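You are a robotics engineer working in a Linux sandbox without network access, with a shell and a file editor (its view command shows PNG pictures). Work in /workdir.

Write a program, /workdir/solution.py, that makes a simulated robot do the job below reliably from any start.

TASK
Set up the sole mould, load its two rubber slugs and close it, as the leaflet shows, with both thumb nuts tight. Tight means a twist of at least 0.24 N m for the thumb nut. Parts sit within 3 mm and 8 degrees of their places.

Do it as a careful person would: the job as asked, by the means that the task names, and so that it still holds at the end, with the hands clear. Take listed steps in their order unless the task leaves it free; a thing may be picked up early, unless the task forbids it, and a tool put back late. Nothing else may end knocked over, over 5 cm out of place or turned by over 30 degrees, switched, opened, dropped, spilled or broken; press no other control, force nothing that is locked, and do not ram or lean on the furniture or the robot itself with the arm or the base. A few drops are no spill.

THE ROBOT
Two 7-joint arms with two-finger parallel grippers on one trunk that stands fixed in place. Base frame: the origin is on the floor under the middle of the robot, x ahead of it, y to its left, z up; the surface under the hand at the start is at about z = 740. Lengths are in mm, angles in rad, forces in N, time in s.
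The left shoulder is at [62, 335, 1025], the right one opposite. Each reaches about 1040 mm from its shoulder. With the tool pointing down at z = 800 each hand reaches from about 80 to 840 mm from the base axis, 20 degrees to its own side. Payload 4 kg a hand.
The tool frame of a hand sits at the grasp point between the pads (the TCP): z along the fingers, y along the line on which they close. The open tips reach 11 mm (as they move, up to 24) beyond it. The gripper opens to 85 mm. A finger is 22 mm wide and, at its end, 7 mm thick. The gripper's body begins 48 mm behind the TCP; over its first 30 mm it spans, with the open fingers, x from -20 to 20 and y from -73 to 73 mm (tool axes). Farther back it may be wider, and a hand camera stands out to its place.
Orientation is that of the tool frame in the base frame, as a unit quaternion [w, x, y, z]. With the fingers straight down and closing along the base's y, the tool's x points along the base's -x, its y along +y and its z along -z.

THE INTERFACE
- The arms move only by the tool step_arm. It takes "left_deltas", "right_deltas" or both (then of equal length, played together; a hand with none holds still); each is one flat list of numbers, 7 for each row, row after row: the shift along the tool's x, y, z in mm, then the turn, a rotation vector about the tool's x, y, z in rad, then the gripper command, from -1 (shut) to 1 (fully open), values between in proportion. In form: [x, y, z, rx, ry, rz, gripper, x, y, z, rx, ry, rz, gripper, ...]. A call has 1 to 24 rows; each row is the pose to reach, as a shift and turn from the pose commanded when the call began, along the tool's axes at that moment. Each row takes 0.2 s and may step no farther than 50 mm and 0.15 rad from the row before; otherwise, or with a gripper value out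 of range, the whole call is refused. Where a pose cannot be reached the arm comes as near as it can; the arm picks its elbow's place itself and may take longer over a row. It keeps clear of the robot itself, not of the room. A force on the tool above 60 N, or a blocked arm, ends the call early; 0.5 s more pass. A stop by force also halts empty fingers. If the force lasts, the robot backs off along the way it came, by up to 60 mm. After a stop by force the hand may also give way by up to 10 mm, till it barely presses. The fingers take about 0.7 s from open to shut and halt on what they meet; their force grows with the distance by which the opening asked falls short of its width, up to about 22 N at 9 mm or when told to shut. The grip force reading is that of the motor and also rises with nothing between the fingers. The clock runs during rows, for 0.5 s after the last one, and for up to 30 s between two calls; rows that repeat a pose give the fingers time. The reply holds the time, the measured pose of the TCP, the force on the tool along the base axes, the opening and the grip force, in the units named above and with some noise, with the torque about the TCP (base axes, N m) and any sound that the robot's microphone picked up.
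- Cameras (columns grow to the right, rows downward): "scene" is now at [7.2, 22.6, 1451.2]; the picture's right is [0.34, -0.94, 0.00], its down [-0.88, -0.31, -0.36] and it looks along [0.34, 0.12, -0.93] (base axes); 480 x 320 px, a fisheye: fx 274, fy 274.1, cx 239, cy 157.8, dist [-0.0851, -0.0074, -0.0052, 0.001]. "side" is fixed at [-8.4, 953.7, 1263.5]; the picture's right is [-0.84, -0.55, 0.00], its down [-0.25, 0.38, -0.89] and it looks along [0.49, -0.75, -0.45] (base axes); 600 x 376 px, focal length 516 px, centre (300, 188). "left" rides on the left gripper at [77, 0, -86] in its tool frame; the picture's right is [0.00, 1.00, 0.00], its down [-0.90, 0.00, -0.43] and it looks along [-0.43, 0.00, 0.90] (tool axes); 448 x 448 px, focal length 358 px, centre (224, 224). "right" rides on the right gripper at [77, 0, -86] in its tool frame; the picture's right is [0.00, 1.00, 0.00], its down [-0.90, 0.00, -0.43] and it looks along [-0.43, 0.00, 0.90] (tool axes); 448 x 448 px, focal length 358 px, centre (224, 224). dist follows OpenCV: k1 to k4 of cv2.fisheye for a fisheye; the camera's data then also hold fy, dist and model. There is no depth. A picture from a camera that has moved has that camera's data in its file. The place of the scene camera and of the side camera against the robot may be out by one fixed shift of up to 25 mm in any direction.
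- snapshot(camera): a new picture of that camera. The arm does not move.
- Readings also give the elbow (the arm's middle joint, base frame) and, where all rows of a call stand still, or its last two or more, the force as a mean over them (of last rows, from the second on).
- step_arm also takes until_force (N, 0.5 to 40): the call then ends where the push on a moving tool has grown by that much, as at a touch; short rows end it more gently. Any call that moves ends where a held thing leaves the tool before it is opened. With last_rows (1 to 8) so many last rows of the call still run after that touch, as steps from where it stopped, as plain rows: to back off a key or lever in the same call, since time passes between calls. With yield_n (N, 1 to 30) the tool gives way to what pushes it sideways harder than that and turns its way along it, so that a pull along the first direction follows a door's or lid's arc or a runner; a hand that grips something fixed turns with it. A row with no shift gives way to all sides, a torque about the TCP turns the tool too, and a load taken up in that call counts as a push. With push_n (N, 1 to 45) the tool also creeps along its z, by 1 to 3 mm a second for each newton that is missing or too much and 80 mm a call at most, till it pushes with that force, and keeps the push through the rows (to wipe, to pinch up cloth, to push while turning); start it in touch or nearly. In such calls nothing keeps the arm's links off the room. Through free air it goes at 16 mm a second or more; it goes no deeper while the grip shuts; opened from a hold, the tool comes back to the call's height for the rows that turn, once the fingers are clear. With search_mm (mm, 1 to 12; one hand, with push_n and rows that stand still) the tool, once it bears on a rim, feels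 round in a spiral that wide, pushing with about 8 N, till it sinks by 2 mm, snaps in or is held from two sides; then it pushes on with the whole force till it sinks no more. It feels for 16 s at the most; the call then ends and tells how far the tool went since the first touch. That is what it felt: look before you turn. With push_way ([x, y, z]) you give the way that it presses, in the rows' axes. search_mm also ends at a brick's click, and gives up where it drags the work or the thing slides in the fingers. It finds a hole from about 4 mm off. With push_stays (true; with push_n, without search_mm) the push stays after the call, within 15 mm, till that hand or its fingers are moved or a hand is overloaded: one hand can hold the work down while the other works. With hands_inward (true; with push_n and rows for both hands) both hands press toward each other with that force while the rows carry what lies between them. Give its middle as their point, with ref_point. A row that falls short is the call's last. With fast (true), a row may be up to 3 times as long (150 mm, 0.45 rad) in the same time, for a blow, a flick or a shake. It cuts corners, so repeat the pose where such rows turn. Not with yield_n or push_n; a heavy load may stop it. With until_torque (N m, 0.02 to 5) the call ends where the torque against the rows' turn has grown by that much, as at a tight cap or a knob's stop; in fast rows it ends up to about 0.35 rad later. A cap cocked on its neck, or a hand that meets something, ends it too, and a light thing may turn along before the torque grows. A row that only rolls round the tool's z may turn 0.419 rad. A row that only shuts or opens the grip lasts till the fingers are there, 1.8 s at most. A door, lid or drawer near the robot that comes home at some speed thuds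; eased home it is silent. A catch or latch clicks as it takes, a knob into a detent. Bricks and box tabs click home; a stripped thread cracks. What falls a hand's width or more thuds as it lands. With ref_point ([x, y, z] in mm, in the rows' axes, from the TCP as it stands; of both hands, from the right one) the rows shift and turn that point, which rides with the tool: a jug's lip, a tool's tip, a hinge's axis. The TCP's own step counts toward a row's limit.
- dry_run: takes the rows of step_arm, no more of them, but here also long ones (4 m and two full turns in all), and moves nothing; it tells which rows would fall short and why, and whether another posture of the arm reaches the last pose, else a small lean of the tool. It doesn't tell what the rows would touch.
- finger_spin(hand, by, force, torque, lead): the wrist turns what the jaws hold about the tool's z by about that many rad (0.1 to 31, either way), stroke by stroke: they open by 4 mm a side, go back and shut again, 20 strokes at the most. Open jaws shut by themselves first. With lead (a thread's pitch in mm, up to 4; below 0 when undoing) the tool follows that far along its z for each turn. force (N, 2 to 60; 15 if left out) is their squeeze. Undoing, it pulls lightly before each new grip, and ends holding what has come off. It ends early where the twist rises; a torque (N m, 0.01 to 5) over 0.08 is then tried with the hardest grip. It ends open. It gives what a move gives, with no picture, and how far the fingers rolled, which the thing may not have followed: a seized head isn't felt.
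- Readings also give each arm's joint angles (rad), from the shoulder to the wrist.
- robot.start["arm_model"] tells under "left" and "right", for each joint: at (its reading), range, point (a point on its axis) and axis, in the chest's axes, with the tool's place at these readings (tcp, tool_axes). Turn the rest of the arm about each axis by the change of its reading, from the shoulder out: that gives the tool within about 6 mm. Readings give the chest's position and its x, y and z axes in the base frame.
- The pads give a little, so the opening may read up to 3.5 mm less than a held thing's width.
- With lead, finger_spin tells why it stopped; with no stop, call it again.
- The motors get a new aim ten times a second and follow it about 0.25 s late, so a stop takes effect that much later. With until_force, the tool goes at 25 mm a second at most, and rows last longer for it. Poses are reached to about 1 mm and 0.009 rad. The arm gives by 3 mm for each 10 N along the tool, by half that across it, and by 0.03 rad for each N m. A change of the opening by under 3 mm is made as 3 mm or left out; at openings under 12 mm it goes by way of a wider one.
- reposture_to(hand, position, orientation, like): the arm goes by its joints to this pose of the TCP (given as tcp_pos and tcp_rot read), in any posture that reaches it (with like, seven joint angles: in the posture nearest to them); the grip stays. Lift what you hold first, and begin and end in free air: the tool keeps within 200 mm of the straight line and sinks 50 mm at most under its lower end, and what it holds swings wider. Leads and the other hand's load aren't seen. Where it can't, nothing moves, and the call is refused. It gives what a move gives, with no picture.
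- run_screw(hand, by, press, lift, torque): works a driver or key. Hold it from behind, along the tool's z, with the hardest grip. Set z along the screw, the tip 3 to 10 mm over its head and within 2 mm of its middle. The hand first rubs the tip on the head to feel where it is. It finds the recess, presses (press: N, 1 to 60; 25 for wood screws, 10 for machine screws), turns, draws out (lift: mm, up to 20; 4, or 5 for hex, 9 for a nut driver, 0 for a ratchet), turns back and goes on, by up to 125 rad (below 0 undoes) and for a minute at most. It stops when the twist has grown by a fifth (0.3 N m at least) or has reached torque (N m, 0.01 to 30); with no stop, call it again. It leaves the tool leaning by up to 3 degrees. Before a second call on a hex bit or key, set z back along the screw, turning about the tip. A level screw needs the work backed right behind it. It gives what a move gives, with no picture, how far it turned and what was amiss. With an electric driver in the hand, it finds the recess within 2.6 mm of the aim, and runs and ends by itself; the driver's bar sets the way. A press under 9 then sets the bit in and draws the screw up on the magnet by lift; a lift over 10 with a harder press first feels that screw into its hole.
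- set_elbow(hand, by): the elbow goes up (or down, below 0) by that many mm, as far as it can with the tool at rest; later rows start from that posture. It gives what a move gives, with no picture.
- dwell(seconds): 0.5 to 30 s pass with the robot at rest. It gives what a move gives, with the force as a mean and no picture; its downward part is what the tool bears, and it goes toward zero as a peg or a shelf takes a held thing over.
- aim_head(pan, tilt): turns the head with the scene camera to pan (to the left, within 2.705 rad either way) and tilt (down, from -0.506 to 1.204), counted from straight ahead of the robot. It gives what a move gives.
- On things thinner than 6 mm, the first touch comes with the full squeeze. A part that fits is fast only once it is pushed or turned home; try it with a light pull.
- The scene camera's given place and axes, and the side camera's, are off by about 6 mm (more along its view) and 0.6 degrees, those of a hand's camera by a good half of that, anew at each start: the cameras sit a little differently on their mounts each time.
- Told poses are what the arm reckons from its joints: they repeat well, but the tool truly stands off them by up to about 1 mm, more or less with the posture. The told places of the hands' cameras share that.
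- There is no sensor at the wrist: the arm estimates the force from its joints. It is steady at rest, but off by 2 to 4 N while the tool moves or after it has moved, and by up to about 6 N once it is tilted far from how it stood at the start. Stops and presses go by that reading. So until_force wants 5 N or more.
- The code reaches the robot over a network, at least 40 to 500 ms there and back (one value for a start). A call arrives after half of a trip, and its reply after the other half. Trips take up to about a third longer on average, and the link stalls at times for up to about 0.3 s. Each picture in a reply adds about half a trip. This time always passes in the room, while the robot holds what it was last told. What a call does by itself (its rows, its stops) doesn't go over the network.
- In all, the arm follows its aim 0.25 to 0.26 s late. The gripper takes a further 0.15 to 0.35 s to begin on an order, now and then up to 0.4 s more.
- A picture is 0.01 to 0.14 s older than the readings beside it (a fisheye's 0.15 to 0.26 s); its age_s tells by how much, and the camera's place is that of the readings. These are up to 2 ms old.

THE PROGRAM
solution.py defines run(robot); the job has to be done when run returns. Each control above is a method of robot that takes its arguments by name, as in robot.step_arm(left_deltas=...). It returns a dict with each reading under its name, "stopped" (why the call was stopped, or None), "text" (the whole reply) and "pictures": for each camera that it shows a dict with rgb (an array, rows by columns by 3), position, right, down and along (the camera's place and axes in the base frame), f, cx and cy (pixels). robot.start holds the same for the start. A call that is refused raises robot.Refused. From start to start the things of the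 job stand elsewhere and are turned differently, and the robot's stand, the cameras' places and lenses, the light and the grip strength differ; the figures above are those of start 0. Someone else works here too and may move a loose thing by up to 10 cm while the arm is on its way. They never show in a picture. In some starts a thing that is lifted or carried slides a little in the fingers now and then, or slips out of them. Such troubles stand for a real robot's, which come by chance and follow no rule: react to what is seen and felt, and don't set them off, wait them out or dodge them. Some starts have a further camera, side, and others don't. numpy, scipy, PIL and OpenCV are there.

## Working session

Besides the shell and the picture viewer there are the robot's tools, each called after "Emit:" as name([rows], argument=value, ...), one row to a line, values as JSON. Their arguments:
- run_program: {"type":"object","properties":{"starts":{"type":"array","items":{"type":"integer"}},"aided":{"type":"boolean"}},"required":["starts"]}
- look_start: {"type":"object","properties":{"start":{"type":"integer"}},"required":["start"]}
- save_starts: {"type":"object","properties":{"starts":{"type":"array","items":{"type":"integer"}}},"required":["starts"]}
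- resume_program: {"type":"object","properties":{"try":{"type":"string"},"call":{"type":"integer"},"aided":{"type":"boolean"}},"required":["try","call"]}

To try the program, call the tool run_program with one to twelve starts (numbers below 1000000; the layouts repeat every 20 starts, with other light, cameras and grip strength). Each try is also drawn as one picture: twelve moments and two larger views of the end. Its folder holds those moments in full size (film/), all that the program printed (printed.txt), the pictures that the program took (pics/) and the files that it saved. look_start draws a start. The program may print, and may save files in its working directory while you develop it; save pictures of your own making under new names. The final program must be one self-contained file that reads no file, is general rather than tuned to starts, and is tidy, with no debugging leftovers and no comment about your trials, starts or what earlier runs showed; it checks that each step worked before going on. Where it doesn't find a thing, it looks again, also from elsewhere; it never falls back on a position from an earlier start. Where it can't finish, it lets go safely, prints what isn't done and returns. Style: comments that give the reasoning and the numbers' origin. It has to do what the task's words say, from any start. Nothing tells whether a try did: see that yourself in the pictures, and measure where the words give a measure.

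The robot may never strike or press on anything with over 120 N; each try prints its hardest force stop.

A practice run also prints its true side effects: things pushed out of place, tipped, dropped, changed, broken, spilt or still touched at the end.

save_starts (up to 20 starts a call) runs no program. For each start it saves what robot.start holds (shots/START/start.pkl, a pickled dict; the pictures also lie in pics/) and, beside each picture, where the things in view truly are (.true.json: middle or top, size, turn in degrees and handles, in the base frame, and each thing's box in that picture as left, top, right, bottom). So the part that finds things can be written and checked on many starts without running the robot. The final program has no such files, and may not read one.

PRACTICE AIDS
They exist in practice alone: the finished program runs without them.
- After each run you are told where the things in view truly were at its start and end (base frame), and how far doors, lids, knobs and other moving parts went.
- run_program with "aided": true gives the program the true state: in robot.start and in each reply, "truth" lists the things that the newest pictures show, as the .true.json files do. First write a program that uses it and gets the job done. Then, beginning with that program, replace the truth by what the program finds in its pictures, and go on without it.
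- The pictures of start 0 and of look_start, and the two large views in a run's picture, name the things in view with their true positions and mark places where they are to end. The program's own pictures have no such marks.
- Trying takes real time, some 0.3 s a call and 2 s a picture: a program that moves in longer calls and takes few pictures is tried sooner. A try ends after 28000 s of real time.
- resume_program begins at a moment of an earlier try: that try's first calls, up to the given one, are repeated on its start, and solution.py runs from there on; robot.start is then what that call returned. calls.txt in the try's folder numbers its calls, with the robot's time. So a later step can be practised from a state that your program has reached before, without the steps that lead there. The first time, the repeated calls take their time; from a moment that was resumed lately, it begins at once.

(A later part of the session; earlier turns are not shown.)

```bash
cd /workdir && cat src/a_geom.py src/b_shapes.py
```

```text
import functools
import itertools

import cv2
import numpy as np
from scipy.optimize import least_squares
from scipy.spatial import ConvexHull
from scipy.spatial.transform import Rotation

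# ----------------------------------------------------------------------------
# Poses are 4 x 4 matrices. Lengths are in mm and angles in degrees.
# ----------------------------------------------------------------------------
UP = np.array([0.0, 0.0, 1.0])


def pose(p=(0, 0, 0), R=None):
    T = np.eye(4)
    T[:3, 3] = p
    if R is not None:
        T[:3, :3] = R
    return T


def shift(x=0.0, y=0.0, z=0.0):
    return pose((x, y, z))


def spin(vector):
    """Rotation matrix (or matrices) of a rotation vector given in degrees."""
    return Rotation.from_rotvec(np.radians(vector)).as_matrix()


def turn(x=0.0, y=0.0, z=0.0):
    return pose(R=spin([x, y, z]))


def rotvec(R):
    return np.degrees(Rotation.from_matrix(R).as_rotvec())


def inv(T):
    return pose(-T[:3, :3].T @ T[:3, 3], T[:3, :3].T)


def apply(T, points):
    return np.asarray(points, float) @ T[:3, :3].T + T[:3, 3]


def norm(v):
    return np.linalg.norm(v, axis=-1)


def unit(v):
    return v / np.maximum(norm(v), 1e-9)[..., None]


def wrap(angle):
    return (angle + 180) % 360 - 180


def heading(v):
    return np.degrees(np.arctan2(v[1], v[0]))


def dot(a, b):
    return np.einsum("...i,...i->...", a, b)


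def angle_between(a, b):
    return np.degrees(np.arctan2(norm(np.cross(a, b)), dot(a, b)))


def swing(a, b):
    """Rotation vector of the shortest turn that takes direction a to b."""
    return unit(np.cross(a, b)) * angle_between(a, b)


def lean(T):
    """Angle between a part's own z and the vertical."""
    return angle_between(T[:3, 2], UP)


def gap(A, B):
    """Distance and angle between two poses."""
    return norm(A[:3, 3] - B[:3, 3]), norm(rotvec(A[:3, :3].T @ B[:3, :3]))


def blend(A, B, s):
    R = A[:3, :3] @ spin(rotvec(A[:3, :3].T @ B[:3, :3]) * s)
    return pose(A[:3, 3] + (B[:3, 3] - A[:3, 3]) * s, R)


def raised(T, dz):
    return shift(z=dz) @ T


# Fingers down, camera on the robot's side of the hand.
DOWN = turn(y=180)


class Trouble(Exception):
    """A step did not work out; the caller looks again and tries anew."""


class Dropped(Trouble):
    """The fingers have lost what they held."""


# ----------------------------------------------------------------------------
# Models of the things. One model serves three ends: its edges are matched to
# the pictures, its skin is tested for colour, and its solids tell what it
# hides from a camera and what the hand must keep clear of.
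# ----------------------------------------------------------------------------
class Solid:
    """The convex hull of some corners."""

    def __init__(self, corners):
        self.corners = np.asarray(corners, float)
        self.planes = np.unique(ConvexHull(self.corners).equations.round(5), axis=0)

    def span(self, points, ways, grow=0.0):
        """The s at which the rays points + s * ways enter and leave (enter > leave: a miss)."""
        room = grow - points @ self.planes[:, :3].T - self.planes[:, 3]
        rate = ways @ self.planes[:, :3].T + 1e-9
        s = room / rate
        return np.where(rate < 0, s, -np.inf).max(-1), np.where(rate > 0, s, np.inf).min(-1)


def at_height(outline, z):
    return np.c_[outline, np.full(len(outline), z)]


def circle(radius, x=0.0, y=0.0, n=16):
    a = np.arange(n) * 2 * np.pi / n
    return np.c_[x + radius * np.cos(a), y + radius * np.sin(a)]


def oblong(length, width, corner=0.0, x=0.0, y=0.0):
    signs = np.array([(1, 1), (-1, 1), (-1, -1), (1, -1)])
    if not corner:
        return signs * (length / 2, width / 2) + (x, y)
    arc = circle(corner, n=12)
    return np.vstack([arc[np.arange(3 * i, 3 * i + 4) % 12] + sign * (length / 2 - corner, width / 2 - corner)
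                      for i, sign in enumerate(signs)]) + (x, y)


def block(xs, ys, zs):
    return Solid(list(itertools.product(xs, ys, zs)))


def dots(outline, step):
    """Points and directions along a closed outline, about step apart."""
    legs = np.roll(outline, -1, axis=0) - outline
    ends = np.cumsum(norm(legs))
    n = int(ends[-1] / step)
    s = (np.arange(n) + 0.5) * ends[-1] / n
    leg = np.searchsorted(ends, s)
    ways = unit(legs)[leg]
    return outline[leg] + legs[leg] - ways * (ends[leg] - s)[:, None], ways


class Shape:
    """Built up of slabs and turned pieces; outlines run anticlockwise.

    A row of edges holds a point, the edge's direction, the normals of its two
    faces, and a radius if it stands for the outline of a barrel, whose place
    depends on the view. A row of skin holds a point and its normal.
    """

    def __init__(self, name, colour, step, repeats=360):
        self.name, self.colour, self.step = name, colour, step
        self.repeats = repeats  # it looks the same after this turn about z; 0 if round
        self.edges, self.skin, self.solids = np.zeros((0, 13)), np.zeros((0, 6)), []

    def add_edges(self, points, ways, one, other, radius=0.0):
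        columns = np.broadcast_arrays(points, ways, one, other)
        self.edges = np.vstack([self.edges, np.column_stack([*columns, np.full(len(points), radius)])])

    def add_skin(self, points, normals):
        self.skin = np.vstack([self.skin, np.hstack(np.broadcast_arrays(points, normals))])

    def mark(self, outline, z, face=1, step=None):
        """The rim of a hole, or a painted line, on a face that looks up (1) or down (-1)."""
        points, ways = dots(outline, step or self.step)
        self.add_edges(at_height(points, z), at_height(ways, 0), face * UP, face * UP)
        return self

    def cover(self, outline, z, face=1, holes=()):
        step = min(0.8 * self.step, np.ptp(outline, axis=0).min() / 2)
        grid = itertools.product(*[np.arange(a + step / 2, b, step) for a, b in zip(outline.min(0), outline.max(0))])
        points = [p for p in grid if cv2.pointPolygonTest(outline.astype(np.float32), p, True) > 1.2
                  and all(np.hypot(p[0] - x, p[1] - y) > d / 2 + 1.2 for x, y, d in holes)]
        self.add_skin(at_height(points, z), face * UP)
        return self

    def slab(self, outline, z0, z1, holes=(), coloured=True, cuts=()):
        """An upright prism with through holes (x, y, diameter), convex between the x of its cuts."""
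        outline = np.array(outline, float)
        points, ways = dots(outline, self.step)
        outward = at_height(ways[:, ::-1] * (1, -1), 0)
        for z, face in ((z0, -1), (z1, 1)):
            self.add_edges(at_height(points, z), at_height(ways, 0), face * UP, outward)
            for x, y, d in holes:
                self.mark(circle(d / 2, x, y, 32), z, face, d / 5)
            if coloured:
                self.cover(outline, z, face, holes)
        if coloured:
            self.add_skin(at_height(points, (z0 + z1) / 2), outward)
        fine = np.vstack([outline, dots(outline, 1.0)[0]]) if cuts else outline
        for a, b in zip((-np.inf, *cuts), (*cuts, np.inf)):
            piece = fine[(fine[:, 0] > a - 1) & (fine[:, 0] < b + 1)].astype(np.float32)
            piece = cv2.approxPolyDP(cv2.convexHull(piece), 0.5, True)[:, 0]
            self.solids.append(Solid(np.vstack([at_height(piece, z0), at_height(piece, z1)])))
        return self

    def turned(self, profile, x=0.0, y=0.0, bore=0.0, coloured=True):
        """A round piece from its profile of (radius, z), foot first."""
        profile = np.array(profile, float)
        rays = at_height(circle(1, n=int(np.clip(2 * np.pi * profile[:, 0].max() / self.step, 8, 32))), 0)
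        axis = np.array([x, y, 0.0])
        legs = unit(np.diff(profile, axis=0))
        normals = [-UP] + [rays * dz - UP * dr for dr, dz in legs] + [UP]
        for i, (r, z) in enumerate(profile):
            self.add_edges(axis + rays * r + UP * z, np.cross(UP, rays), normals[i], normals[i + 1])
        for (r, z0), (r1, z1) in zip(profile, profile[1:]):
            if r == r1:
                line = axis + UP * np.linspace(z0, z1, int((z1 - z0) / self.step) + 3)[1:-1, None]
                self.add_edges(line, UP, UP, -UP, r)
                self.add_edges(line, -UP, UP, -UP, r)
                for point in line[::2] if coloured else ():
                    self.add_skin(point + rays * r, rays)
        for (r, z), face in ((profile[0], -1), (profile[-1], 1)):
            holes = [(x, y, bore)] if bore else []
            if bore:
                self.mark(circle(bore / 2, x, y, 32), z, face, bore / 6)
            if coloured:
                self.cover(circle(r, x, y), z, face, holes)
        self.solids.append(Solid(np.vstack([at_height(circle(r, x, y, 12), z) for r, z in profile])))
        return self

    def centred(self):
        """Move the origin to the middle; origin keeps where that lay in the drawing."""
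        corners = np.vstack([solid.corners for solid in self.solids])
        self.origin = (corners.min(0) + corners.max(0)) / 2
        self.corners = corners - self.origin
        self.size = np.ptp(corners, axis=0)
        self.radius = norm(self.corners).max()
        self.edges[:, :3] -= self.origin
        self.skin[:, :3] -= self.origin
        self.solids = [Solid(solid.corners - self.origin) for solid in self.solids]
        return self

    def depth(self, T):
        """How far below its middle the thing reaches in this pose."""
        return -(self.corners @ T[2, :3]).min()


# All sizes were measured in hand-camera pictures of the parts. They are drawn
# in the mould's axes: x towards TOE, y away from the red stripe, z up from
# the top of the base.
GUIDE_HOLES = [(-74, 40), (74, 40), (-74, -40), (74, -40)]
CORE_HOLES = [(-22, 0), (21, 0), (-66, 0), (65, 5)]
DOWELS = [(-44, -13), (-44, 13), (0, -17), (0, 17), (34, -18), (52, 16)]
STUDS = [(-106, 0), (106, 0)]
RACK_HOLES = [(x, 0) for x in (-96, -32, 32, 96)]


def bores(places, diameter):
    return [(x, y, diameter) for x, y in places]


def base_shape():
    shape = Shape("base", "stripe", 7).slab(oblong(244, 132, 6), -24, 0, bores(GUIDE_HOLES, 10.4), False)
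    stripe = oblong(121, 10, y=-60)
    shape.mark(stripe, 0).cover(stripe, 0)
    for x, y in DOWELS:
        shape.mark(circle(1.75, x, y), 7, step=1.8).solids.append(block((x - 2, x + 2), (y - 2, y + 2), (0, 7)))
    for x, y in STUDS:
        shape.turned([(4.7, 0), (4.7, 59), (4, 60)], x, y, coloured=False)
    return shape.centred()


def lid_shape():
    shape = Shape("lid", "silver", 7, 180).slab(oblong(240, 104, 6), 0, 8, bores(GUIDE_HOLES + STUDS, 11.8))
    shape.slab(oblong(92, 15.5), 32, 42.5, coloured=False)
    shape.solids += [block((x - 6, x + 6), (-8, 8), (8, 44)) for x in (-40, 40)]
    return shape.centred()


def leaflet_shape():
    """A 420 x 300 card that leans back at 60 degrees on a flat foot.

    Its printed frame runs close beside its rim, so its skin is the strip of
    table that must show just round its foot.
    """
    shape = Shape("leaflet", "table", 8)
    slope = np.array([0, 0.5, 0.866])
    face = np.cross((1, 0, 0), slope)
    shape.add_edges(np.outer(np.arange(-204, 210, 8), (1, 0, 0)) + 2 * UP, (1, 0, 0), face, face)
    for x in (-210, 210):
        shape.add_edges(np.outer(np.arange(6, 200, 8), slope) + (x, 0, 2), slope, face, face)
    points = dots(oblong(432, 206, y=97), 8)[0]
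    shape.add_skin(at_height(points[points[:, 1] < 70], 0), UP)
    shape.solids = [Solid([(x, y, z) for x in (-210, 210) for y, z in ((0, 0), (0, 2), (150, 262), (188, 0))])]
    return shape.centred()


def mat_shape():
    """Parts cover much of a mat, so its skin too is the table round it."""
    shape = Shape("mat", "table", 14, 180).slab(oblong(270, 300), 0, 9, coloured=False)
    shape.add_skin(at_height(dots(oblong(284, 314), 14)[0], 0), UP)
    return shape.centred()


BASE = base_shape()
LEAFLET = leaflet_shape()
MAT = mat_shape()
LID_REST = Shape("lid rest", "wood", 6, 180).slab(oblong(140, 50), 0, 7).centred()
CORE_RACK = Shape("core pin rack", "wood", 6, 180).slab(oblong(230, 24.3, 3), 0, 7, bores(RACK_HOLES, 10.8)).centred()
GUIDE_RACK = Shape("guide pin rack", "wood", 6, 180).slab(oblong(230, 24.3, 3), 0, 13, bores(RACK_HOLES, 11.4)).centred()

INSERT = Shape("size insert", "blue", 3).slab(
    [(11.8, 27.6), (-11.8, 24), (-11.8, -25.2), (11.8, -28.2)], 0, 10, bores(DOWELS[2:4], 6)).centred()
HEEL = Shape("heel plate", "brass", 4).slab(
    [(-12.5, 24.3), (-53.2, 22.4), (-65.2, 19), (-74.3, 11.5), (-77.5, 0), (-74.3, -11.5), (-65.3, -19.1),
     (-53.2, -22.5), (-32, -23.5), (-12.5, -25.2)],
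    0, 10, bores(DOWELS[:2], 6) + bores(CORE_HOLES[0::2], 11)).centred()
TOE = Shape("toe plate", "brass", 4).slab(
    [(12.4, 28.2), (12.4, -28.8), (19.5, -29.5), (32.2, -29.6), (44, -28), (55.9, -24.1), (65.9, -18.2),
     (73.8, -8.8), (77.8, 2.9), (75.6, 14.1), (67, 23.2), (55, 27.2), (43, 29.4), (32, 29.8), (22, 29.2)],
    0, 10, bores(DOWELS[4:], 6) + bores(CORE_HOLES[1::2], 11)).centred()
SILVER = Shape("silver half", "silver", 6).slab(
    [(92, 52), (-92, 52), (-92, 0.6), (-78.5, 0.6), (-75, 12.2), (-65.8, 20.4), (-53.4, 24.1), (-36.1, 25),
     (-16.4, 25.2), (13.6, 29.6), (32.6, 31.2), (43.6, 30.9), (55.2, 28.8), (67.8, 24.2), (76.5, 14.9),
     (78.5, 2.4), (92, 0.5)], 0, 26, bores(GUIDE_HOLES[:2], 11), cuts=(-74, -54, 0, 55, 75)).centred()
RED = Shape("red half", "red", 6).slab(
    [(-92, -52), (92, -52), (92, -0.4), (78, -0.4), (74.4, -9.1), (66, -18.9), (56.2, -24.8), (43.6, -28.8),
     (31.1, -30.4), (15, -30), (-11.9, -26.9), (-32.8, -25.9), (-54.4, -23.6), (-66, -20.1), (-75, -12.3),
     (-78.5, -0.4), (-92, -0.4)], 0, 26, bores(GUIDE_HOLES[2:], 11), cuts=(-74, -54, 0, 50, 72)).centred()
LID = lid_shape()
CORE_PIN = Shape("core pin", "copper", 2, 0).turned([(4, 0), (5, 1), (5, 23.6), (4, 24.6)]).centred()
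GUIDE_PIN = Shape("guide pin", "steel", 2.5, 0).turned([(4, 0), (5, 1), (5, 55), (3.3, 58)]).centred()
SLUG = Shape("slug", "rubber", 3, 0).turned([(12.7, 0), (12.7, 14)]).centred()
COLLAR = Shape("collar", "black", 3, 0).turned([(11.8, 0), (11.8, 10)], bore=12).centred()
NUT = Shape("thumb nut", "brass", 3, 0).turned([(10, 0), (15.4, 4.5), (15.4, 16)], bore=10).centred()
```

```bash
cd /workdir && cat src/c_vision.py
```

```text
# ----------------------------------------------------------------------------
# Matching models to hand-camera pictures
# ----------------------------------------------------------------------------
TABLE = 740.0

# A material's colour is a stretch in the plane of log(red / green) and
# log(blue / green), after the table's green has been brought to TABLE_GREEN:
# its two ends, its width, and the range of its green level. Metals run from
# pale in a highlight to deep in the shade.
TABLE_GREEN = (-0.24, -0.205, 140)
COLOURS = {
    "stripe": ((0.7, -0.08), (1.0, -0.1), 0.12, (15, 200)),
    "red": ((0.7, -0.2), (1.3, -0.3), 0.15, (8, 200)),
    "blue": ((-0.35, 0.45), (-0.7, 0.9), 0.15, (10, 220)),
    "brass": ((0.08, -0.5), (0.24, -1.2), 0.10, (20, 400)),
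    "copper": ((0.27, -0.33), (0.65, -0.85), 0.07, (25, 400)),
    "wood": ((0.15, -0.24), (0.20, -0.36), 0.05, (40, 240)),
    "rubber": ((0.09, -0.09), (0.17, -0.18), 0.04, (50, 240)),
    "silver": ((-0.07, -0.01), (0.0, 0.01), 0.035, (70, 400)),
    "black": ((-0.04, 0.0), (0.0, 0.03), 0.03, (15, 110)),
    "steel": ((-0.12, -0.08), (0.0, 0.03), 0.05, (30, 400)),
    "table": ((-0.27, -0.25), (-0.18, -0.15), 0.05, (40, 240)),
}
RANDOM = np.random.default_rng(0)
BINS = 8  # edges are sorted by direction, 22.5 degrees to a bin


def tip(width):
    """How far the fingertips stand beyond the TCP: each swings on a 57 mm link."""
    return 24.3 - 57 + np.sqrt(57 ** 2 - ((width - 12) / 2) ** 2)


def finger_solids(width):
    """Pads, their backs and the links, in tool axes, measured in pictures of the hand."""
    y, z = width / 2, tip(width)
    solids = []
    for side in (-1, 1):
        links = [(y, z - 37.5), (y + 16, z - 37.5), (y + 33, z - 44), (68, -90), (6, -80)]
        solids += [block((-11, 11), (side * y, side * (y + 7.5)), (z - 37.5, z)),
                   block((-7.5, 7.5), (side * (y + 7.5), side * (y + 14)), (z - 37.5, z - 6)),
                   Solid([(x, side * b, c) for b, c in links for x in ((-15, 15) if c > z - 40 else (-20, 20))])]
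    return solids


def colour_gains(images):
    """Gains that bring the table, the one large green thing in view, to its standard colour."""
    pixels = np.vstack([image[::4, ::4].reshape(-1, 3) for image in images]).astype(float) + 1
    red, green, blue = pixels[(pixels[:, 1] > 1.1 * pixels[:, [0, 2]].max(1)) & (pixels[:, 1] > 50)].T
    standard = np.exp([TABLE_GREEN[0], 0, TABLE_GREEN[1]]) * TABLE_GREEN[2]
    return standard / np.median(green) / (np.median(red / green), 1, np.median(blue / green))


class View:
    """One picture of a hand camera. Its hand holds the camera's mount error and colour gains."""

    def __init__(self, picture, hand):
        axes = Rotation.from_matrix(np.transpose([picture["right"], picture["down"], picture["along"]]))
        self.told = pose(picture["position"], axes.as_matrix())
        self.hand, self.tool, self.width = hand, hand.pose.copy(), hand.width
        self.image, self.f = np.asarray(picture["rgb"]), picture["f"]
        self.centre = np.array([picture["cx"], picture["cy"]]) - 0.5
        self.limit = np.array(self.image.shape[1::-1]) - 1
        self.colours = {}
        self.find_edges()
        self.clear()

    @property
    def pose(self):
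        return self.told @ self.hand.mount

    def find_edges(self):
        """Thin colour edges to a fraction of a pixel and, by direction, the nearest one to each pixel."""
        image = cv2.GaussianBlur(self.image.astype(np.float32), (0, 0), 0.7)
        gx, gy = cv2.Scharr(image, -1, 1, 0) / 32, cv2.Scharr(image, -1, 0, 1) / 32
        xx, yy, xy = dot(gx, gx), dot(gy, gy), 2 * dot(gx, gy)
        strength = np.sqrt((xx + yy + np.hypot(xx - yy, xy)) / 2)
        a, b = cv2.GaussianBlur(xx - yy, (0, 0), 1), cv2.GaussianBlur(xy, (0, 0), 1)
        steady, angle = np.sqrt(np.hypot(a, b)), np.arctan2(b, a) / 2
        v, u = np.indices(strength.shape, np.float32)
        nx, ny = np.cos(angle), np.sin(angle)
        far_back, back, ahead, far_ahead = [cv2.remap(strength, u + s * nx, v + s * ny, cv2.INTER_LINEAR)
                                            for s in (-2.5, -1, 1, 2.5)]
        # The median is the grain. The rim of a soft shadow is a ramp, not a ridge.
        floor = 1.8 * np.median(steady) + 0.012 * image.mean(2)
        on = (strength > back) & (strength >= ahead) & (steady > floor)
        on &= strength - np.minimum(far_back, far_ahead) > 0.7 * floor
        _, labels, stats, _ = cv2.connectedComponentsWithStats(on.astype(np.uint8))
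        on &= stats[labels, cv2.CC_STAT_AREA] >= 4
        s = (ahead - back) / (2 * np.maximum(2 * strength - back - ahead, 1e-6))
        exact = np.dstack([u + s * nx, v + s * ny])
        self.nearest = np.full((BINS, *on.shape, 2), 127, np.int8)  # the way there, in 1/8 px
        for i in range(BINS):
            chosen = on & (np.cos(2 * (angle - i * np.pi / BINS)) > np.cos(2 * np.pi / BINS))
            if chosen.any():
                _, labels = cv2.distanceTransformWithLabels((~chosen).astype(np.uint8), cv2.DIST_L2, 5,
                                                            labelType=cv2.DIST_LABEL_PIXEL)
                way = exact[chosen][labels - 1] - np.dstack([u, v])
                self.nearest[i] = np.clip(np.round(8 * way), -127, 127)

    def colour(self, name):
        """How well each pixel fits a material, from 0 to 1."""
        if name not in self.colours:
            one, other, width, (dark, bright) = COLOURS[name]
            image = cv2.GaussianBlur(self.image.astype(np.float32), (0, 0), 1.2) * self.hand.gains
            logs = np.log(image + 6)
            off, stretch = logs[..., ::2] - logs[..., 1:2] - one, np.subtract(other, one)
            off -= np.clip(off @ stretch / (stretch @ stretch), 0, 1)[..., None] * stretch
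            fits = np.exp(-dot(off, off) / (2 * width ** 2)) * (image[..., 1] > dark) * (image[..., 1] < bright)
            self.colours[name] = fits.astype(np.float16)
        return self.colours[name]

    def clear(self):
        """Forget all that was drawn into the view but the fingers."""
        self.depth = np.full(self.image.shape[:2], 5000, np.float32)
        self.draw(finger_solids(self.width), self.tool, 1.0)

    def draw(self, solids, T, grow=0.0):
        """Enter solids in the depth map, which tells what is hidden behind them."""
        M = inv(T) @ self.pose
        for solid in solids:
            corners = apply(inv(M), solid.corners)
            pixels = corners[:, :2] / np.maximum(corners[:, 2:], 1) * self.f + self.centre
            u0, v0 = np.clip(pixels.min(0) - 4, 0, self.limit).astype(int)
            u1, v1 = np.clip(pixels.max(0) + 4, 0, self.limit).astype(int)
            if u0 < u1 and v0 < v1 and corners[:, 2].max() > 1:
                v, u = np.mgrid[v0:v1 + 1:2, u0:u1 + 1:2] + 0.5
                rays = np.dstack([(np.dstack([u, v]) - self.centre) / self.f, np.ones(u.shape)])
                enter, leave = solid.span(M[:3, 3], rays @ M[:3, :3].T, grow)
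                hits = np.where((enter < leave) & (enter > 0), enter, 5000).repeat(2, 0).repeat(2, 1)
                window = self.depth[v0:v1 + 1, u0:u1 + 1]
                np.minimum(window, hits[:window.shape[0], :window.shape[1]], out=window)

    def pixels(self, points):
        """For points in the camera's axes: place in the picture, nearest pixel, and whether in sight."""
        exact = points[..., :2] / np.maximum(points[..., 2:], 1) * self.f + self.centre
        whole = np.clip(np.rint(exact), 0, self.limit).astype(int)
        u, v = whole[..., 0], whole[..., 1]
        seen = (u > 2) & (v > 2) & (u < self.limit[0] - 2) & (v < self.limit[1] - 2) & (points[..., 2] > 30)
        return exact, whole, seen & (self.depth[v, u] > points[..., 2] - 3)

    def sees(self, points):
        return self.pixels(apply(inv(self.pose), points))[2]

    def match(self, edges, poses):
        """Compare model edges with the picture's, for many poses at once.

        For each pose and edge: whether it is in sight, the distance to the
        nearest edge of the same direction and the part of it across the edge
        (pixels), the point, and how the edge moves in the picture as that
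        point moves (camera axes).
        """
        M = inv(self.pose) @ poses
        turned = M[:, :3, :3].transpose(0, 2, 1)
        points, ways = edges[:, :3] @ turned + M[:, None, :3, 3], edges[:, 3:6] @ turned
        eye = -(turned @ M[:, :3, 3:])[..., 0]
        facing = ((eye @ edges[:, 6:9].T > dot(edges[:, :3], edges[:, 6:9]))
                  | (eye @ edges[:, 9:12].T > dot(edges[:, :3], edges[:, 9:12])))
        across = np.cross(points, ways)
        barrel = edges[:, 12] > 0
        if barrel.any():
            # The line of sight grazes a barrel a little short of its widest.
            radius, aside, way = edges[barrel, 12:], across[:, barrel], ways[:, barrel]
            near = np.minimum(radius / np.maximum(norm(aside), 1e-6)[..., None], 1)
            points[:, barrel] += radius * (unit(aside) * np.sqrt(1 - near ** 2) + np.cross(unit(aside), way) * near)
            across[:, barrel] = np.cross(points[:, barrel], way)
            facing[:, barrel] = near[..., 0] < 0.3
        across /= np.maximum(norm(across[..., :2]), 1e-6)[..., None]
        exact, whole, seen = self.pixels(points)
        bins = np.rint(np.arctan2(across[..., 1], across[..., 0]) * BINS / np.pi).astype(int) % BINS
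        way = self.nearest[bins, whole[..., 1], whole[..., 0]] / 8 + whole - exact
        miss = dot(way, across[..., :2])
        distance = np.sqrt(miss ** 2 + 0.3 * np.maximum(dot(way, way) - miss ** 2 - 0.5, 0))
        return facing & seen, distance, miss, points, across * self.f / np.maximum(points[..., 2:], 1)

    def tint(self, shape, skin, poses):
        """Summed colour fit and count of the skin points that face upwards and are in sight.

        Metal sides mirror the green table, so only upper faces show a part's own colour.
        """
        M = inv(self.pose) @ poses
        turned = M[:, :3, :3].transpose(0, 2, 1)
        points = skin[:, :3] @ turned + M[:, None, :3, 3]
        _, whole, seen = self.pixels(points)
        seen &= (poses[:, 2, :3] @ skin[:, 3:].T > 0.7) & (dot(skin[:, 3:] @ turned, unit(points)) < -0.3)
        return (self.colour(shape.colour)[whole[..., 1], whole[..., 0]] * seen).sum(1, dtype=float), seen.sum(1)


def unhidden(shape, T, view):
    """The edges that the thing does not hide from this view by itself."""
    edges = shape.edges
    ways = apply(inv(T), view.pose[:3, 3]) - edges[:, :3]
    free = np.ones(len(edges), bool)
    for solid in shape.solids:
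        enter, leave = solid.span(edges[:, :3], unit(ways), -0.6)
        free &= (enter > leave) | (leave < 3) | ((edges[:, 12] > 0) & (enter < 0))
    return edges[free]


def agreement(distance, scale):
    return 1 / (1 + (distance / scale) ** 2) ** 2


def pull(view, edges, poses, scale):
    """One view's share of a least-squares step.

    Returns weights, misses, and their slopes against a move of the thing
    (base axes, about its middle) and against a move of the camera (its axes).
    """
    seen, distance, miss, points, slope = view.match(edges, poses)
    # Neighbouring edge points share their errors: a view counts as some 40 readings.
    weight = seen * agreement(distance, scale) / scale ** 2 * 40 / np.maximum(seen.sum(1, keepdims=True), 40)
    middle = apply(inv(view.pose), poses[:, None, :3, 3])
    to_base = view.pose[:3, :3].T
    moved = np.concatenate([slope @ to_base, np.radians(np.cross(points - middle, slope)) @ to_base], -1)
    return weight, miss, moved, points, slope


def stepped(poses, steps):
    out = poses.copy()
    out[:, :3, 3] += steps[:, :3]
    out[:, :3, :3] = spin(steps[:, 3:]) @ poses[:, :3, :3]
    return out


def offsets(poses, others):
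    return np.hstack([poses[:, :3, 3] - others[:, :3, 3],
                      rotvec(poses[:, :3, :3] @ others[:, :3, :3].transpose(0, 2, 1))])


def stiffness(give, axes=np.eye(3)):
    """The weight of what is known beforehand: give is its spread in x, y, z and about them."""
    frame = np.kron(np.eye(2), axes)
    return frame @ np.diag(1 / np.square(give, dtype=float)) @ frame.T


def fit(views, edges, poses, known, scales, anchors=None):
    """Draw poses onto the pictures' edges, reaching less far (in pixels) at each step."""
    anchors = poses if anchors is None else anchors
    for scale in scales:
        lhs, rhs = known, offsets(anchors, poses) @ known
        for view, some in zip(views, edges):
            weight, miss, moved, _, _ = pull(view, some, poses, scale)
            weighted = (moved * weight[..., None]).transpose(0, 2, 1)
            lhs, rhs = lhs + weighted @ moved, rhs + (weighted @ miss[..., None])[..., 0]
        poses = stepped(poses, np.linalg.solve(lhs, rhs[..., None])[..., 0])
    return poses


def rate(shape, views, edges, skin, poses, scale):
    """Share of a thing's edges that the pictures show, and share of its skin with the right colour."""
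    hits = count = tinted = area = 0
    for view, some in zip(views, edges):
        seen, distance = view.match(some, poses)[:2]
        hits, count = hits + (seen * agreement(distance, scale)).sum(1), count + seen.sum(1)
        a, b = view.tint(shape, skin, poses)
        tinted, area = tinted + a, area + b
    return hits / np.maximum(count, 0.2 * len(edges[0]) + 1), tinted / np.maximum(area, 1)


def thinned(rows, n):
    return rows[RANDOM.permutation(len(rows))[:n]]


def scatter(T, n, spread, axes=np.eye(3)):
    """T itself and n - 1 random poses round it."""
    steps = (RANDOM.normal(size=(n, 6)) * spread) @ np.kron(np.eye(2), axes).T
    steps[0] = 0
    return stepped(np.repeat(T[None], n, axis=0), steps)


def best_of(shape, views, seeds, known, anchors=None, scale=1.8):
    """Let many guesses settle on a sample of the edges, and keep the best."""
    up = seeds[0, 2, :3]
    edges = [thinned(shape.edges[np.maximum(shape.edges[:, 6:9] @ up, shape.edges[:, 9:12] @ up) > -0.8], 130)]
    edges, skin = edges * len(views), thinned(shape.skin[shape.skin[:, 3:] @ up > 0.3], 80)
    poses = fit(views, edges, seeds, known, (8, 6, 4, 3, 2, 2), anchors)
    outline, tint = rate(shape, views, edges, skin, poses, scale)
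    return poses[np.argmax(outline * (0.3 + tint))]


def refine(shape, views, T, known, anchor=None, scale=1.8):
    """The exact pose near T, with the ratings of its outline and its colour."""
    edges = [unhidden(shape, T, view) for view in views]
    poses = fit(views, edges, T[None], known, np.array([1.7, 1.1, 0.8, 0.6, 0.6]) * scale,
                None if anchor is None else anchor[None])
    outline, tint = rate(shape, views, edges, shape.skin, poses, scale)
    return poses[0], outline[0], tint[0]
```

```bash
cd /workdir && cat src/d_scene.py
```

```text
# ----------------------------------------------------------------------------
# What stands where
# ----------------------------------------------------------------------------
PARTS = (LID, SILVER, RED, TOE, HEEL, INSERT, NUT, SLUG, COLLAR, GUIDE_PIN, CORE_PIN)
TABLE_AREA = ((120, -620), (1000, 900))  # all that the hands can reach or sweep
FLAT = stiffness((20, 20, 0.05, 0.02, 0.02, 20))
FREE = stiffness((15, 15, 3, 10, 10, 20))
ON_SIDE, UPSIDE_DOWN = turn(y=90), turn(x=180)


class Thing:
    def __init__(self, shape, T, score=1.0):
        self.shape, self.pose, self.score = shape, T, score

    @property
    def place(self):
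        return self.pose[:3, 3]

    def contains(self, points):
        local = apply(inv(self.pose), points)
        return any((local @ solid.planes[:, :3].T + solid.planes[:, 3] < 0).all(1).any()
                   for solid in self.shape.solids)

    def overlaps(self, other):
        return any(a.contains(apply(b.pose, [solid.corners.mean(0) for solid in b.shape.solids]))
                   for a, b in ((self, other), (other, self)))


class Relief:
    """The height of the table and the given things over a grid."""

    def __init__(self, things, area=TABLE_AREA, step=3.0):
        self.low, self.step = np.array(area[0], float), step
        self.grid = np.dstack(np.meshgrid(*[np.arange(a, b, step) for a, b in zip(*area)], indexing="ij"))
        self.height = np.full(self.grid.shape[:2], TABLE, np.float32)
        self.widened = {}
        for thing in things:
            for solid in thing.shape.solids:
                corners = apply(thing.pose, solid.corners)
                window = tuple(slice(a.min(), a.max() + 1) for a in self.cells(corners))
                above = np.insert(self.grid[window], 2, 2000, axis=2)
                enter, leave = solid.span(apply(inv(thing.pose), above), -thing.pose[2, :3])
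                self.height[window] = np.maximum(self.height[window], np.where(enter < leave, 2000 - enter, 0))

    def cells(self, points):
        index = np.clip(np.rint((points[..., :2] - self.low) / self.step), 0, np.array(self.height.shape) - 1)
        return index[..., 0].astype(int), index[..., 1].astype(int)

    def disc(self, radius):
        return cv2.getStructuringElement(cv2.MORPH_ELLIPSE, (2 * int(round(radius / self.step)) + 1,) * 2)

    def under(self, points, margin=0):
        """The greatest height within margin of each point."""
        if margin not in self.widened:
            self.widened[margin] = cv2.dilate(self.height, self.disc(margin))
        return self.widened[margin][self.cells(points)]

    def headroom(self, poses, points, margin):
        """For each pose, the least height over the relief of some points that ride on it."""
        points = points @ poses[:, :3, :3].transpose(0, 2, 1) + poses[:, None, :3, 3]
        return (points[..., 2] - self.under(points, margin)).min(1)

    def floor(self):
        """The heights without what is too narrow to lie on, such as pins and racks."""
        return cv2.morphologyEx(self.height, cv2.MORPH_OPEN, self.disc(16))


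def around(point, radius):
    return np.maximum(point[:2] - radius, TABLE_AREA[0]), np.minimum(point[:2] + radius, TABLE_AREA[1])


def rests(shape):
    """The ways in which a thing may be found lying."""
    if shape is NUT:
        return np.eye(4), ON_SIDE, UPSIDE_DOWN
    return (np.eye(4), ON_SIDE) if shape.repeats == 0 else (np.eye(4),)


def shown(view, thing):
    """The share of a thing that a view has in sight."""
    points = apply(thing.pose, thing.shape.edges[::3, :3])
    return view.sees(points[points[:, 2] >= np.median(points[:, 2]) - 0.5]).mean()


def best_views(views, thing, count=4):
    worth = [shown(view, thing) / norm(view.told[:3, 3] - thing.place) for view in views]
    return [views[i] for i in np.argsort(worth)[::-1][:count] if worth[i] > 0.3 * max(worth)]


def colour_map(colour, views, points):
    """How well a grid of points shows a colour; near views count most."""
    total, count = np.zeros((2, *points.shape[:2]), np.float32)
    for view in views:
        local = apply(inv(view.pose), points)
        _, whole, seen = view.pixels(local)
        weight = seen * (250 / np.maximum(norm(local), 100)) ** 2
        total += weight * view.colour(colour)[whole[..., 1], whole[..., 0]]
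        count += weight
    return total / np.maximum(count, 0.3)


def guesses(shape, rest, views, relief, free):
    """Likely poses on the free cells of a relief: where a map of the thing's colour fits its plan.

    Polished steel has no colour of its own and is sought by its edges instead.
    """
    skin = apply(rest, shape.skin[shape.skin[:, 3:] @ rest[2, :3] > 0.7, :3])
    level = relief.floor() + shape.depth(rest)
    period = shape.repeats if abs(rest[2, 2]) > 0.5 else 180
    reach = norm(skin[:, :2]).max()
    yaws = np.arange(0, max(period, 1), np.clip(400 / reach, 4, 30))
    maps = np.zeros((len(yaws), *level.shape), np.float32)
    if shape.colour == "steel":
        edges = [thinned(shape.edges[shape.edges[:, 12] > 0], 16)] * len(views)
        poses = np.tile(np.eye(4), (free.sum(), 1, 1))
        poses[:, :3, 3] = np.c_[relief.grid[free], level[free]]
        for one, yaw in zip(maps, yaws):
            poses[:, :3, :3] = (turn(z=yaw) @ rest)[:3, :3]
            one[free] = rate(shape, views, edges, shape.skin[:0], poses, 5)[0]
    else:
        colour = free * colour_map(shape.colour, views, np.dstack([relief.grid, level + skin[:, 2].mean()]))
        half = int(reach / relief.step) + 4
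        for one, yaw in zip(maps, yaws):
            inside = np.zeros((2 * half + 1,) * 2, np.float32)
            inside[tuple((np.rint(apply(turn(z=yaw), skin)[:, :2] / relief.step).astype(int) + half).T)] = 1
            inside = cv2.morphologyEx(inside, cv2.MORPH_CLOSE, relief.disc(shape.step * 0.6))
            beside = cv2.dilate(inside, relief.disc(10)) - cv2.dilate(inside, relief.disc(4))
            one[:] = cv2.filter2D(colour, -1, inside / inside.sum() - 0.7 * beside / beside.sum())
    best = maps.max(0)
    peaks = np.argwhere((best == cv2.dilate(best, relief.disc(np.clip(reach / 2, 6, 20)))) & (best > 0.12))
    peaks = sorted(map(tuple, peaks), key=lambda cell: -best[cell])[:4 if shape.repeats else 10]
    return [shift(*relief.grid[cell], level[cell]) @ turn(z=yaws[maps[:, cell[0], cell[1]].argmax()]) @ rest
            for cell in peaks]


def score(outline, tint):
    return outline * min(1.0, 0.25 + 1.5 * tint)


def levelled(T):
    """The nearest pose with the thing's own z upright, upside down or level."""
    axis = T[:3, 2]
    aim = UP * np.sign(axis[2]) if abs(axis[2]) > 0.64 else unit(axis * (1, 1, 0))
    return pose(T[:3, 3], spin(swing(axis, aim)) @ T[:3, :3])


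def settle(shape, views, guess, others):
    """Search round a rough pose for a thing that rests on the table or on the others.

    Height and lean show poorly in a picture, but a thing must have support:
    it lies flat on one of the levels under it or leans across a step.
    """
    ground = Relief(others, around(guess[:3, 3], shape.radius + 45), 1.5)
    points = np.vstack([shape.edges[:, :3], shape.skin[:, :3]])
    flat, n, slack = levelled(guess), 24 if shape.repeats == 0 else 80, 2 + shape.radius / 15
    near = norm(ground.grid - guess[:2, 3]) < shape.radius + 4
    found = []

    def seeds_round(T, count, tilt):
        seeds = scatter(T, count, (slack, slack, 0, tilt, tilt, 6))
        if shape.repeats == 360 or (abs(flat[2, 2]) < 0.5 and shape in (GUIDE_PIN, NUT)):
            seeds[1::2, :3, :3] = spin([0, 0, 180]) @ seeds[1::2, :3, :3]
        return seeds

    levels, cells = np.unique(np.r_[ground.floor()[near], ground.height[near]].round(1), return_counts=True)
    for level in levels[cells > 0.08 * cells.sum()]:
        seeds = seeds_round(raised(flat, level + shape.depth(flat) - flat[2, 3]), n, 0)
        T, *ratings = refine(shape, views, best_of(shape, views, seeds, FLAT), FLAT)
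        # A standing pin may be in a hole; all else needs its middle over the level and nothing higher under it.
        in_hole = shape in (CORE_PIN, GUIDE_PIN) and abs(T[2, 2]) > 0.5
        sunk = 0 if in_hole else np.percentile(ground.under(apply(T, points)), 85) - level
        fault = max(sunk, level - ground.under(T[:3, 3], int(shape.radius / 4) + 1))
        found.append(Thing(shape, T, score(*ratings) + 0.04 - 0.02 * max(fault, 0)))
    if np.ptp(ground.height[near]) > 2:
        seeds = np.r_[guess[None], seeds_round(flat, 4 * n, 6 if shape.radius > 60 else 22)]
        seeds[:, 2, 3] -= ground.headroom(seeds, points, 0)
        T, *ratings = refine(shape, views, best_of(shape, views, seeds, FREE), FREE)
        afloat, sunk = ground.headroom(T[None], points, 2)[0], -ground.headroom(T[None], 0.85 * points, 0)[0]
        found.append(Thing(shape, T, score(*ratings) - 0.02 * max(afloat - 1, sunk - 1, 0)))
    return max(found, key=lambda thing: thing.score)


def calibrate(hands, views, fixtures):
    """Solve for the cameras' seats on their mounts together with the places of some fixtures.

    A mount is out by some 3 mm and 0.35 degrees. Each picture alone tells
    where a fixture stands from the camera, and pictures from different sides
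    agree only if the mount is right.
    """
    loose, sightings = stiffness((8, 8, 8, 0.7, 0.7, 2)), []
    for (i, thing), view in itertools.product(enumerate(fixtures), views):
        if shown(view, thing) > 0.7:
            seeds = scatter(thing.pose, 40, (5, 5, 3, 0, 0, 0.5))
            T, outline, _ = refine(thing.shape, [view], best_of(thing.shape, [view], seeds, loose), loose)
            if outline > 0.45:
                weight, _, moved = [a[0] for a in pull(view, unhidden(thing.shape, T, view), T[None], 0.7)[:3]]
                # The arm's own error comes on top of the picture's.
                spread = np.linalg.inv(moved.T * weight @ moved + loose) + np.diag([0.4] * 3 + [0.05] * 3) ** 2
                sightings.append((i, view, inv(view.pose) @ T, np.linalg.inv(np.linalg.cholesky(spread))))

    def unpack(x):
        steps = np.zeros((len(fixtures), 6))
        steps[:, [0, 1, 5]] = x[12:].reshape(-1, 3)
        return ({hand: pose(row[:3], spin(row[3:])) for hand, row in zip(hands, x[:12].reshape(2, 6))},
                stepped(np.array([thing.pose for thing in fixtures]), steps))

    def misses(x):
        mounts, poses = unpack(x)
        return np.concatenate([x[:12] / np.tile([2, 2, 2.5, 0.25, 0.25, 0.25], 2), x[12:] / 20] + [
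            root @ offsets((view.told @ mounts[view.hand] @ seen)[None], poses[i:i + 1])[0]
            for i, view, seen, root in sightings])

    x = least_squares(misses, np.zeros(12 + 3 * len(fixtures)), loss="soft_l1", f_scale=2).x
    x = least_squares(misses, x, loss="cauchy", f_scale=2).x
    mounts, poses = unpack(x)
    for hand in hands:
        hand.mount = mounts[hand]
    for thing, T in zip(fixtures, poses):
        thing.pose = T


class Scene:
    def __init__(self):
        self.fixtures = []  # base, mats, racks, leaflet
        self.fitted = []    # parts that are in their places
        self.loose = []
        self.rim = None     # the table's edges, as lines with outward normals

    def things(self, without=None):
        return [thing for thing in self.fixtures + self.fitted + self.loose if thing is not without]

    def fixture(self, shape):
        return next((thing for thing in self.fixtures if thing.shape is shape), None)

    def draw(self, views, things):
        for view in views:
            view.clear()
            for thing in things:
                if thing.shape is not MAT:
                    view.draw(thing.shape.solids, thing.pose)

    def on_table(self, points, margin=0):
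        return (points[..., :2] @ self.rim[:, :2].T + self.rim[:, 2] < -margin).all(-1)

    def find_fixtures(self, hands, views):
        """Find the base by its stripe, then the rest of the station round it."""
        def search(shape, guess, spread, n, calibrated=False):
            near = best_views(views, Thing(shape, guess), 8)
            if not calibrated:  # the two cameras may still disagree by several pixels
                near = [view for view in near if view.hand is near[0].hand][:5]
            if not near:
                return Thing(shape, guess, 0.0)
            skin = thinned(shape.skin[shape.skin[:, 5] > 0.7], 100)
            # A long edge fits at many places along it, so each direction is then searched by itself.
            for x, y, yaw in ((spread, spread, 4), (2.4 * spread, 1, 0.3), (1, spread / 2, 1)):
                seeds = scatter(guess, 10 * n, (x, y, 0, 0, 0, yaw), guess[:3, :3])
                tinted, area = np.sum([view.tint(shape, skin, seeds) for view in near], axis=0)
                seeds = np.r_[guess[None], seeds[np.argsort(-tinted / (area + 20))[:n]], seeds[1:n]]
                guess = best_of(shape, near, seeds, FLAT, scale=3)
            T, *ratings = refine(shape, near, guess, FLAT, scale=3)
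            return Thing(shape, T, score(*ratings))

        def beside(shape, x, y, z):
            return raised(self.mould(), TABLE - self.mould()[2, 3]) @ shift(x, y, z) @ pose(shape.origin)

        self.draw(views, [])
        relief = Relief([])
        green = colour_map("table", views, np.dstack([relief.grid, relief.height])) > 0.5
        green = cv2.morphologyEx(green.astype(np.uint8), cv2.MORPH_OPEN, relief.disc(12)) > 0
        self.rim = ConvexHull(relief.grid[green]).equations
        found = [search(BASE, guess @ flip, 8, 15) for flip in (np.eye(4), shift(y=-120) @ turn(z=180))
                 for guess in guesses(BASE, np.eye(4), views, relief, ~green)]
        self.fixtures = sorted((thing for thing in found if thing.score > 0.5), key=lambda thing: -thing.score)[:1]
        if not self.fixtures:
            raise Trouble("the mould's base is not in sight")
        # The station keeps its plan; these places, in the mould's axes, are only where each search begins.
        self.fixtures += [search(shape, beside(shape, 290, y, 9), 8, 40) for shape, y in ((CORE_RACK, 30), (GUIDE_RACK, 85))]
        calibrate(hands, views, self.fixtures)
        mats = [search(MAT, beside(MAT, x, -40, 0), 15, 50, True) for x in (-290, 290)]
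        rest = Thing(LID_REST, mats[0].pose @ shift(0, 85, 8))
        self.fixtures += [*mats, rest, search(LEAFLET, beside(LEAFLET, 25, 160, 0), 25, 100, True)]

    def mould(self):
        """The axes in which the parts are drawn."""
        return self.fixture(BASE).pose @ pose(-BASE.origin)

    def racked_pins(self):
        """Where guide pins would stand in the racks; pictures have to confirm them."""
        return [Thing(GUIDE_PIN, rack.pose @ shift(x, y, GUIDE_PIN.origin[2] - rack.shape.origin[2]))
                for rack in self.fixtures if rack.shape is GUIDE_RACK for x, y in RACK_HOLES]

    def discover(self, views, shapes, area=TABLE_AREA, log=None):
        """Add the things of these shapes that the views show in an area."""
        self.draw(views, self.things())
        # Parts of like colour and size compete for the same patch; large ones go first.
        for (colour, _), alike in itertools.groupby(shapes, lambda shape: (shape.colour, shape.repeats == 0)):
            relief = Relief(self.things(), area)
            taken = [thing for thing in self.things() if thing.shape.colour == colour or thing.shape is LEAFLET]
            free = (Relief(taken, area).under(relief.grid, 4) == TABLE) & self.on_table(relief.grid)
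            found = []
            for shape in alike:
                for rest in rests(shape):
                    for guess in guesses(shape, rest, views, relief, free):
                        near = best_views(views, Thing(shape, guess))
                        if near:
                            found.append(settle(shape, near, guess, self.things()))
            for thing in sorted(found, key=lambda thing: -thing.score):
                if self.on_table(thing.place, 5) and not any(map(thing.overlaps, self.loose)):
                    if log is not None: log.append(thing)
                    if thing.score > 0.5:
                        self.loose.append(thing)
                        for view in views:
                            view.draw(thing.shape.solids, thing.pose)
```

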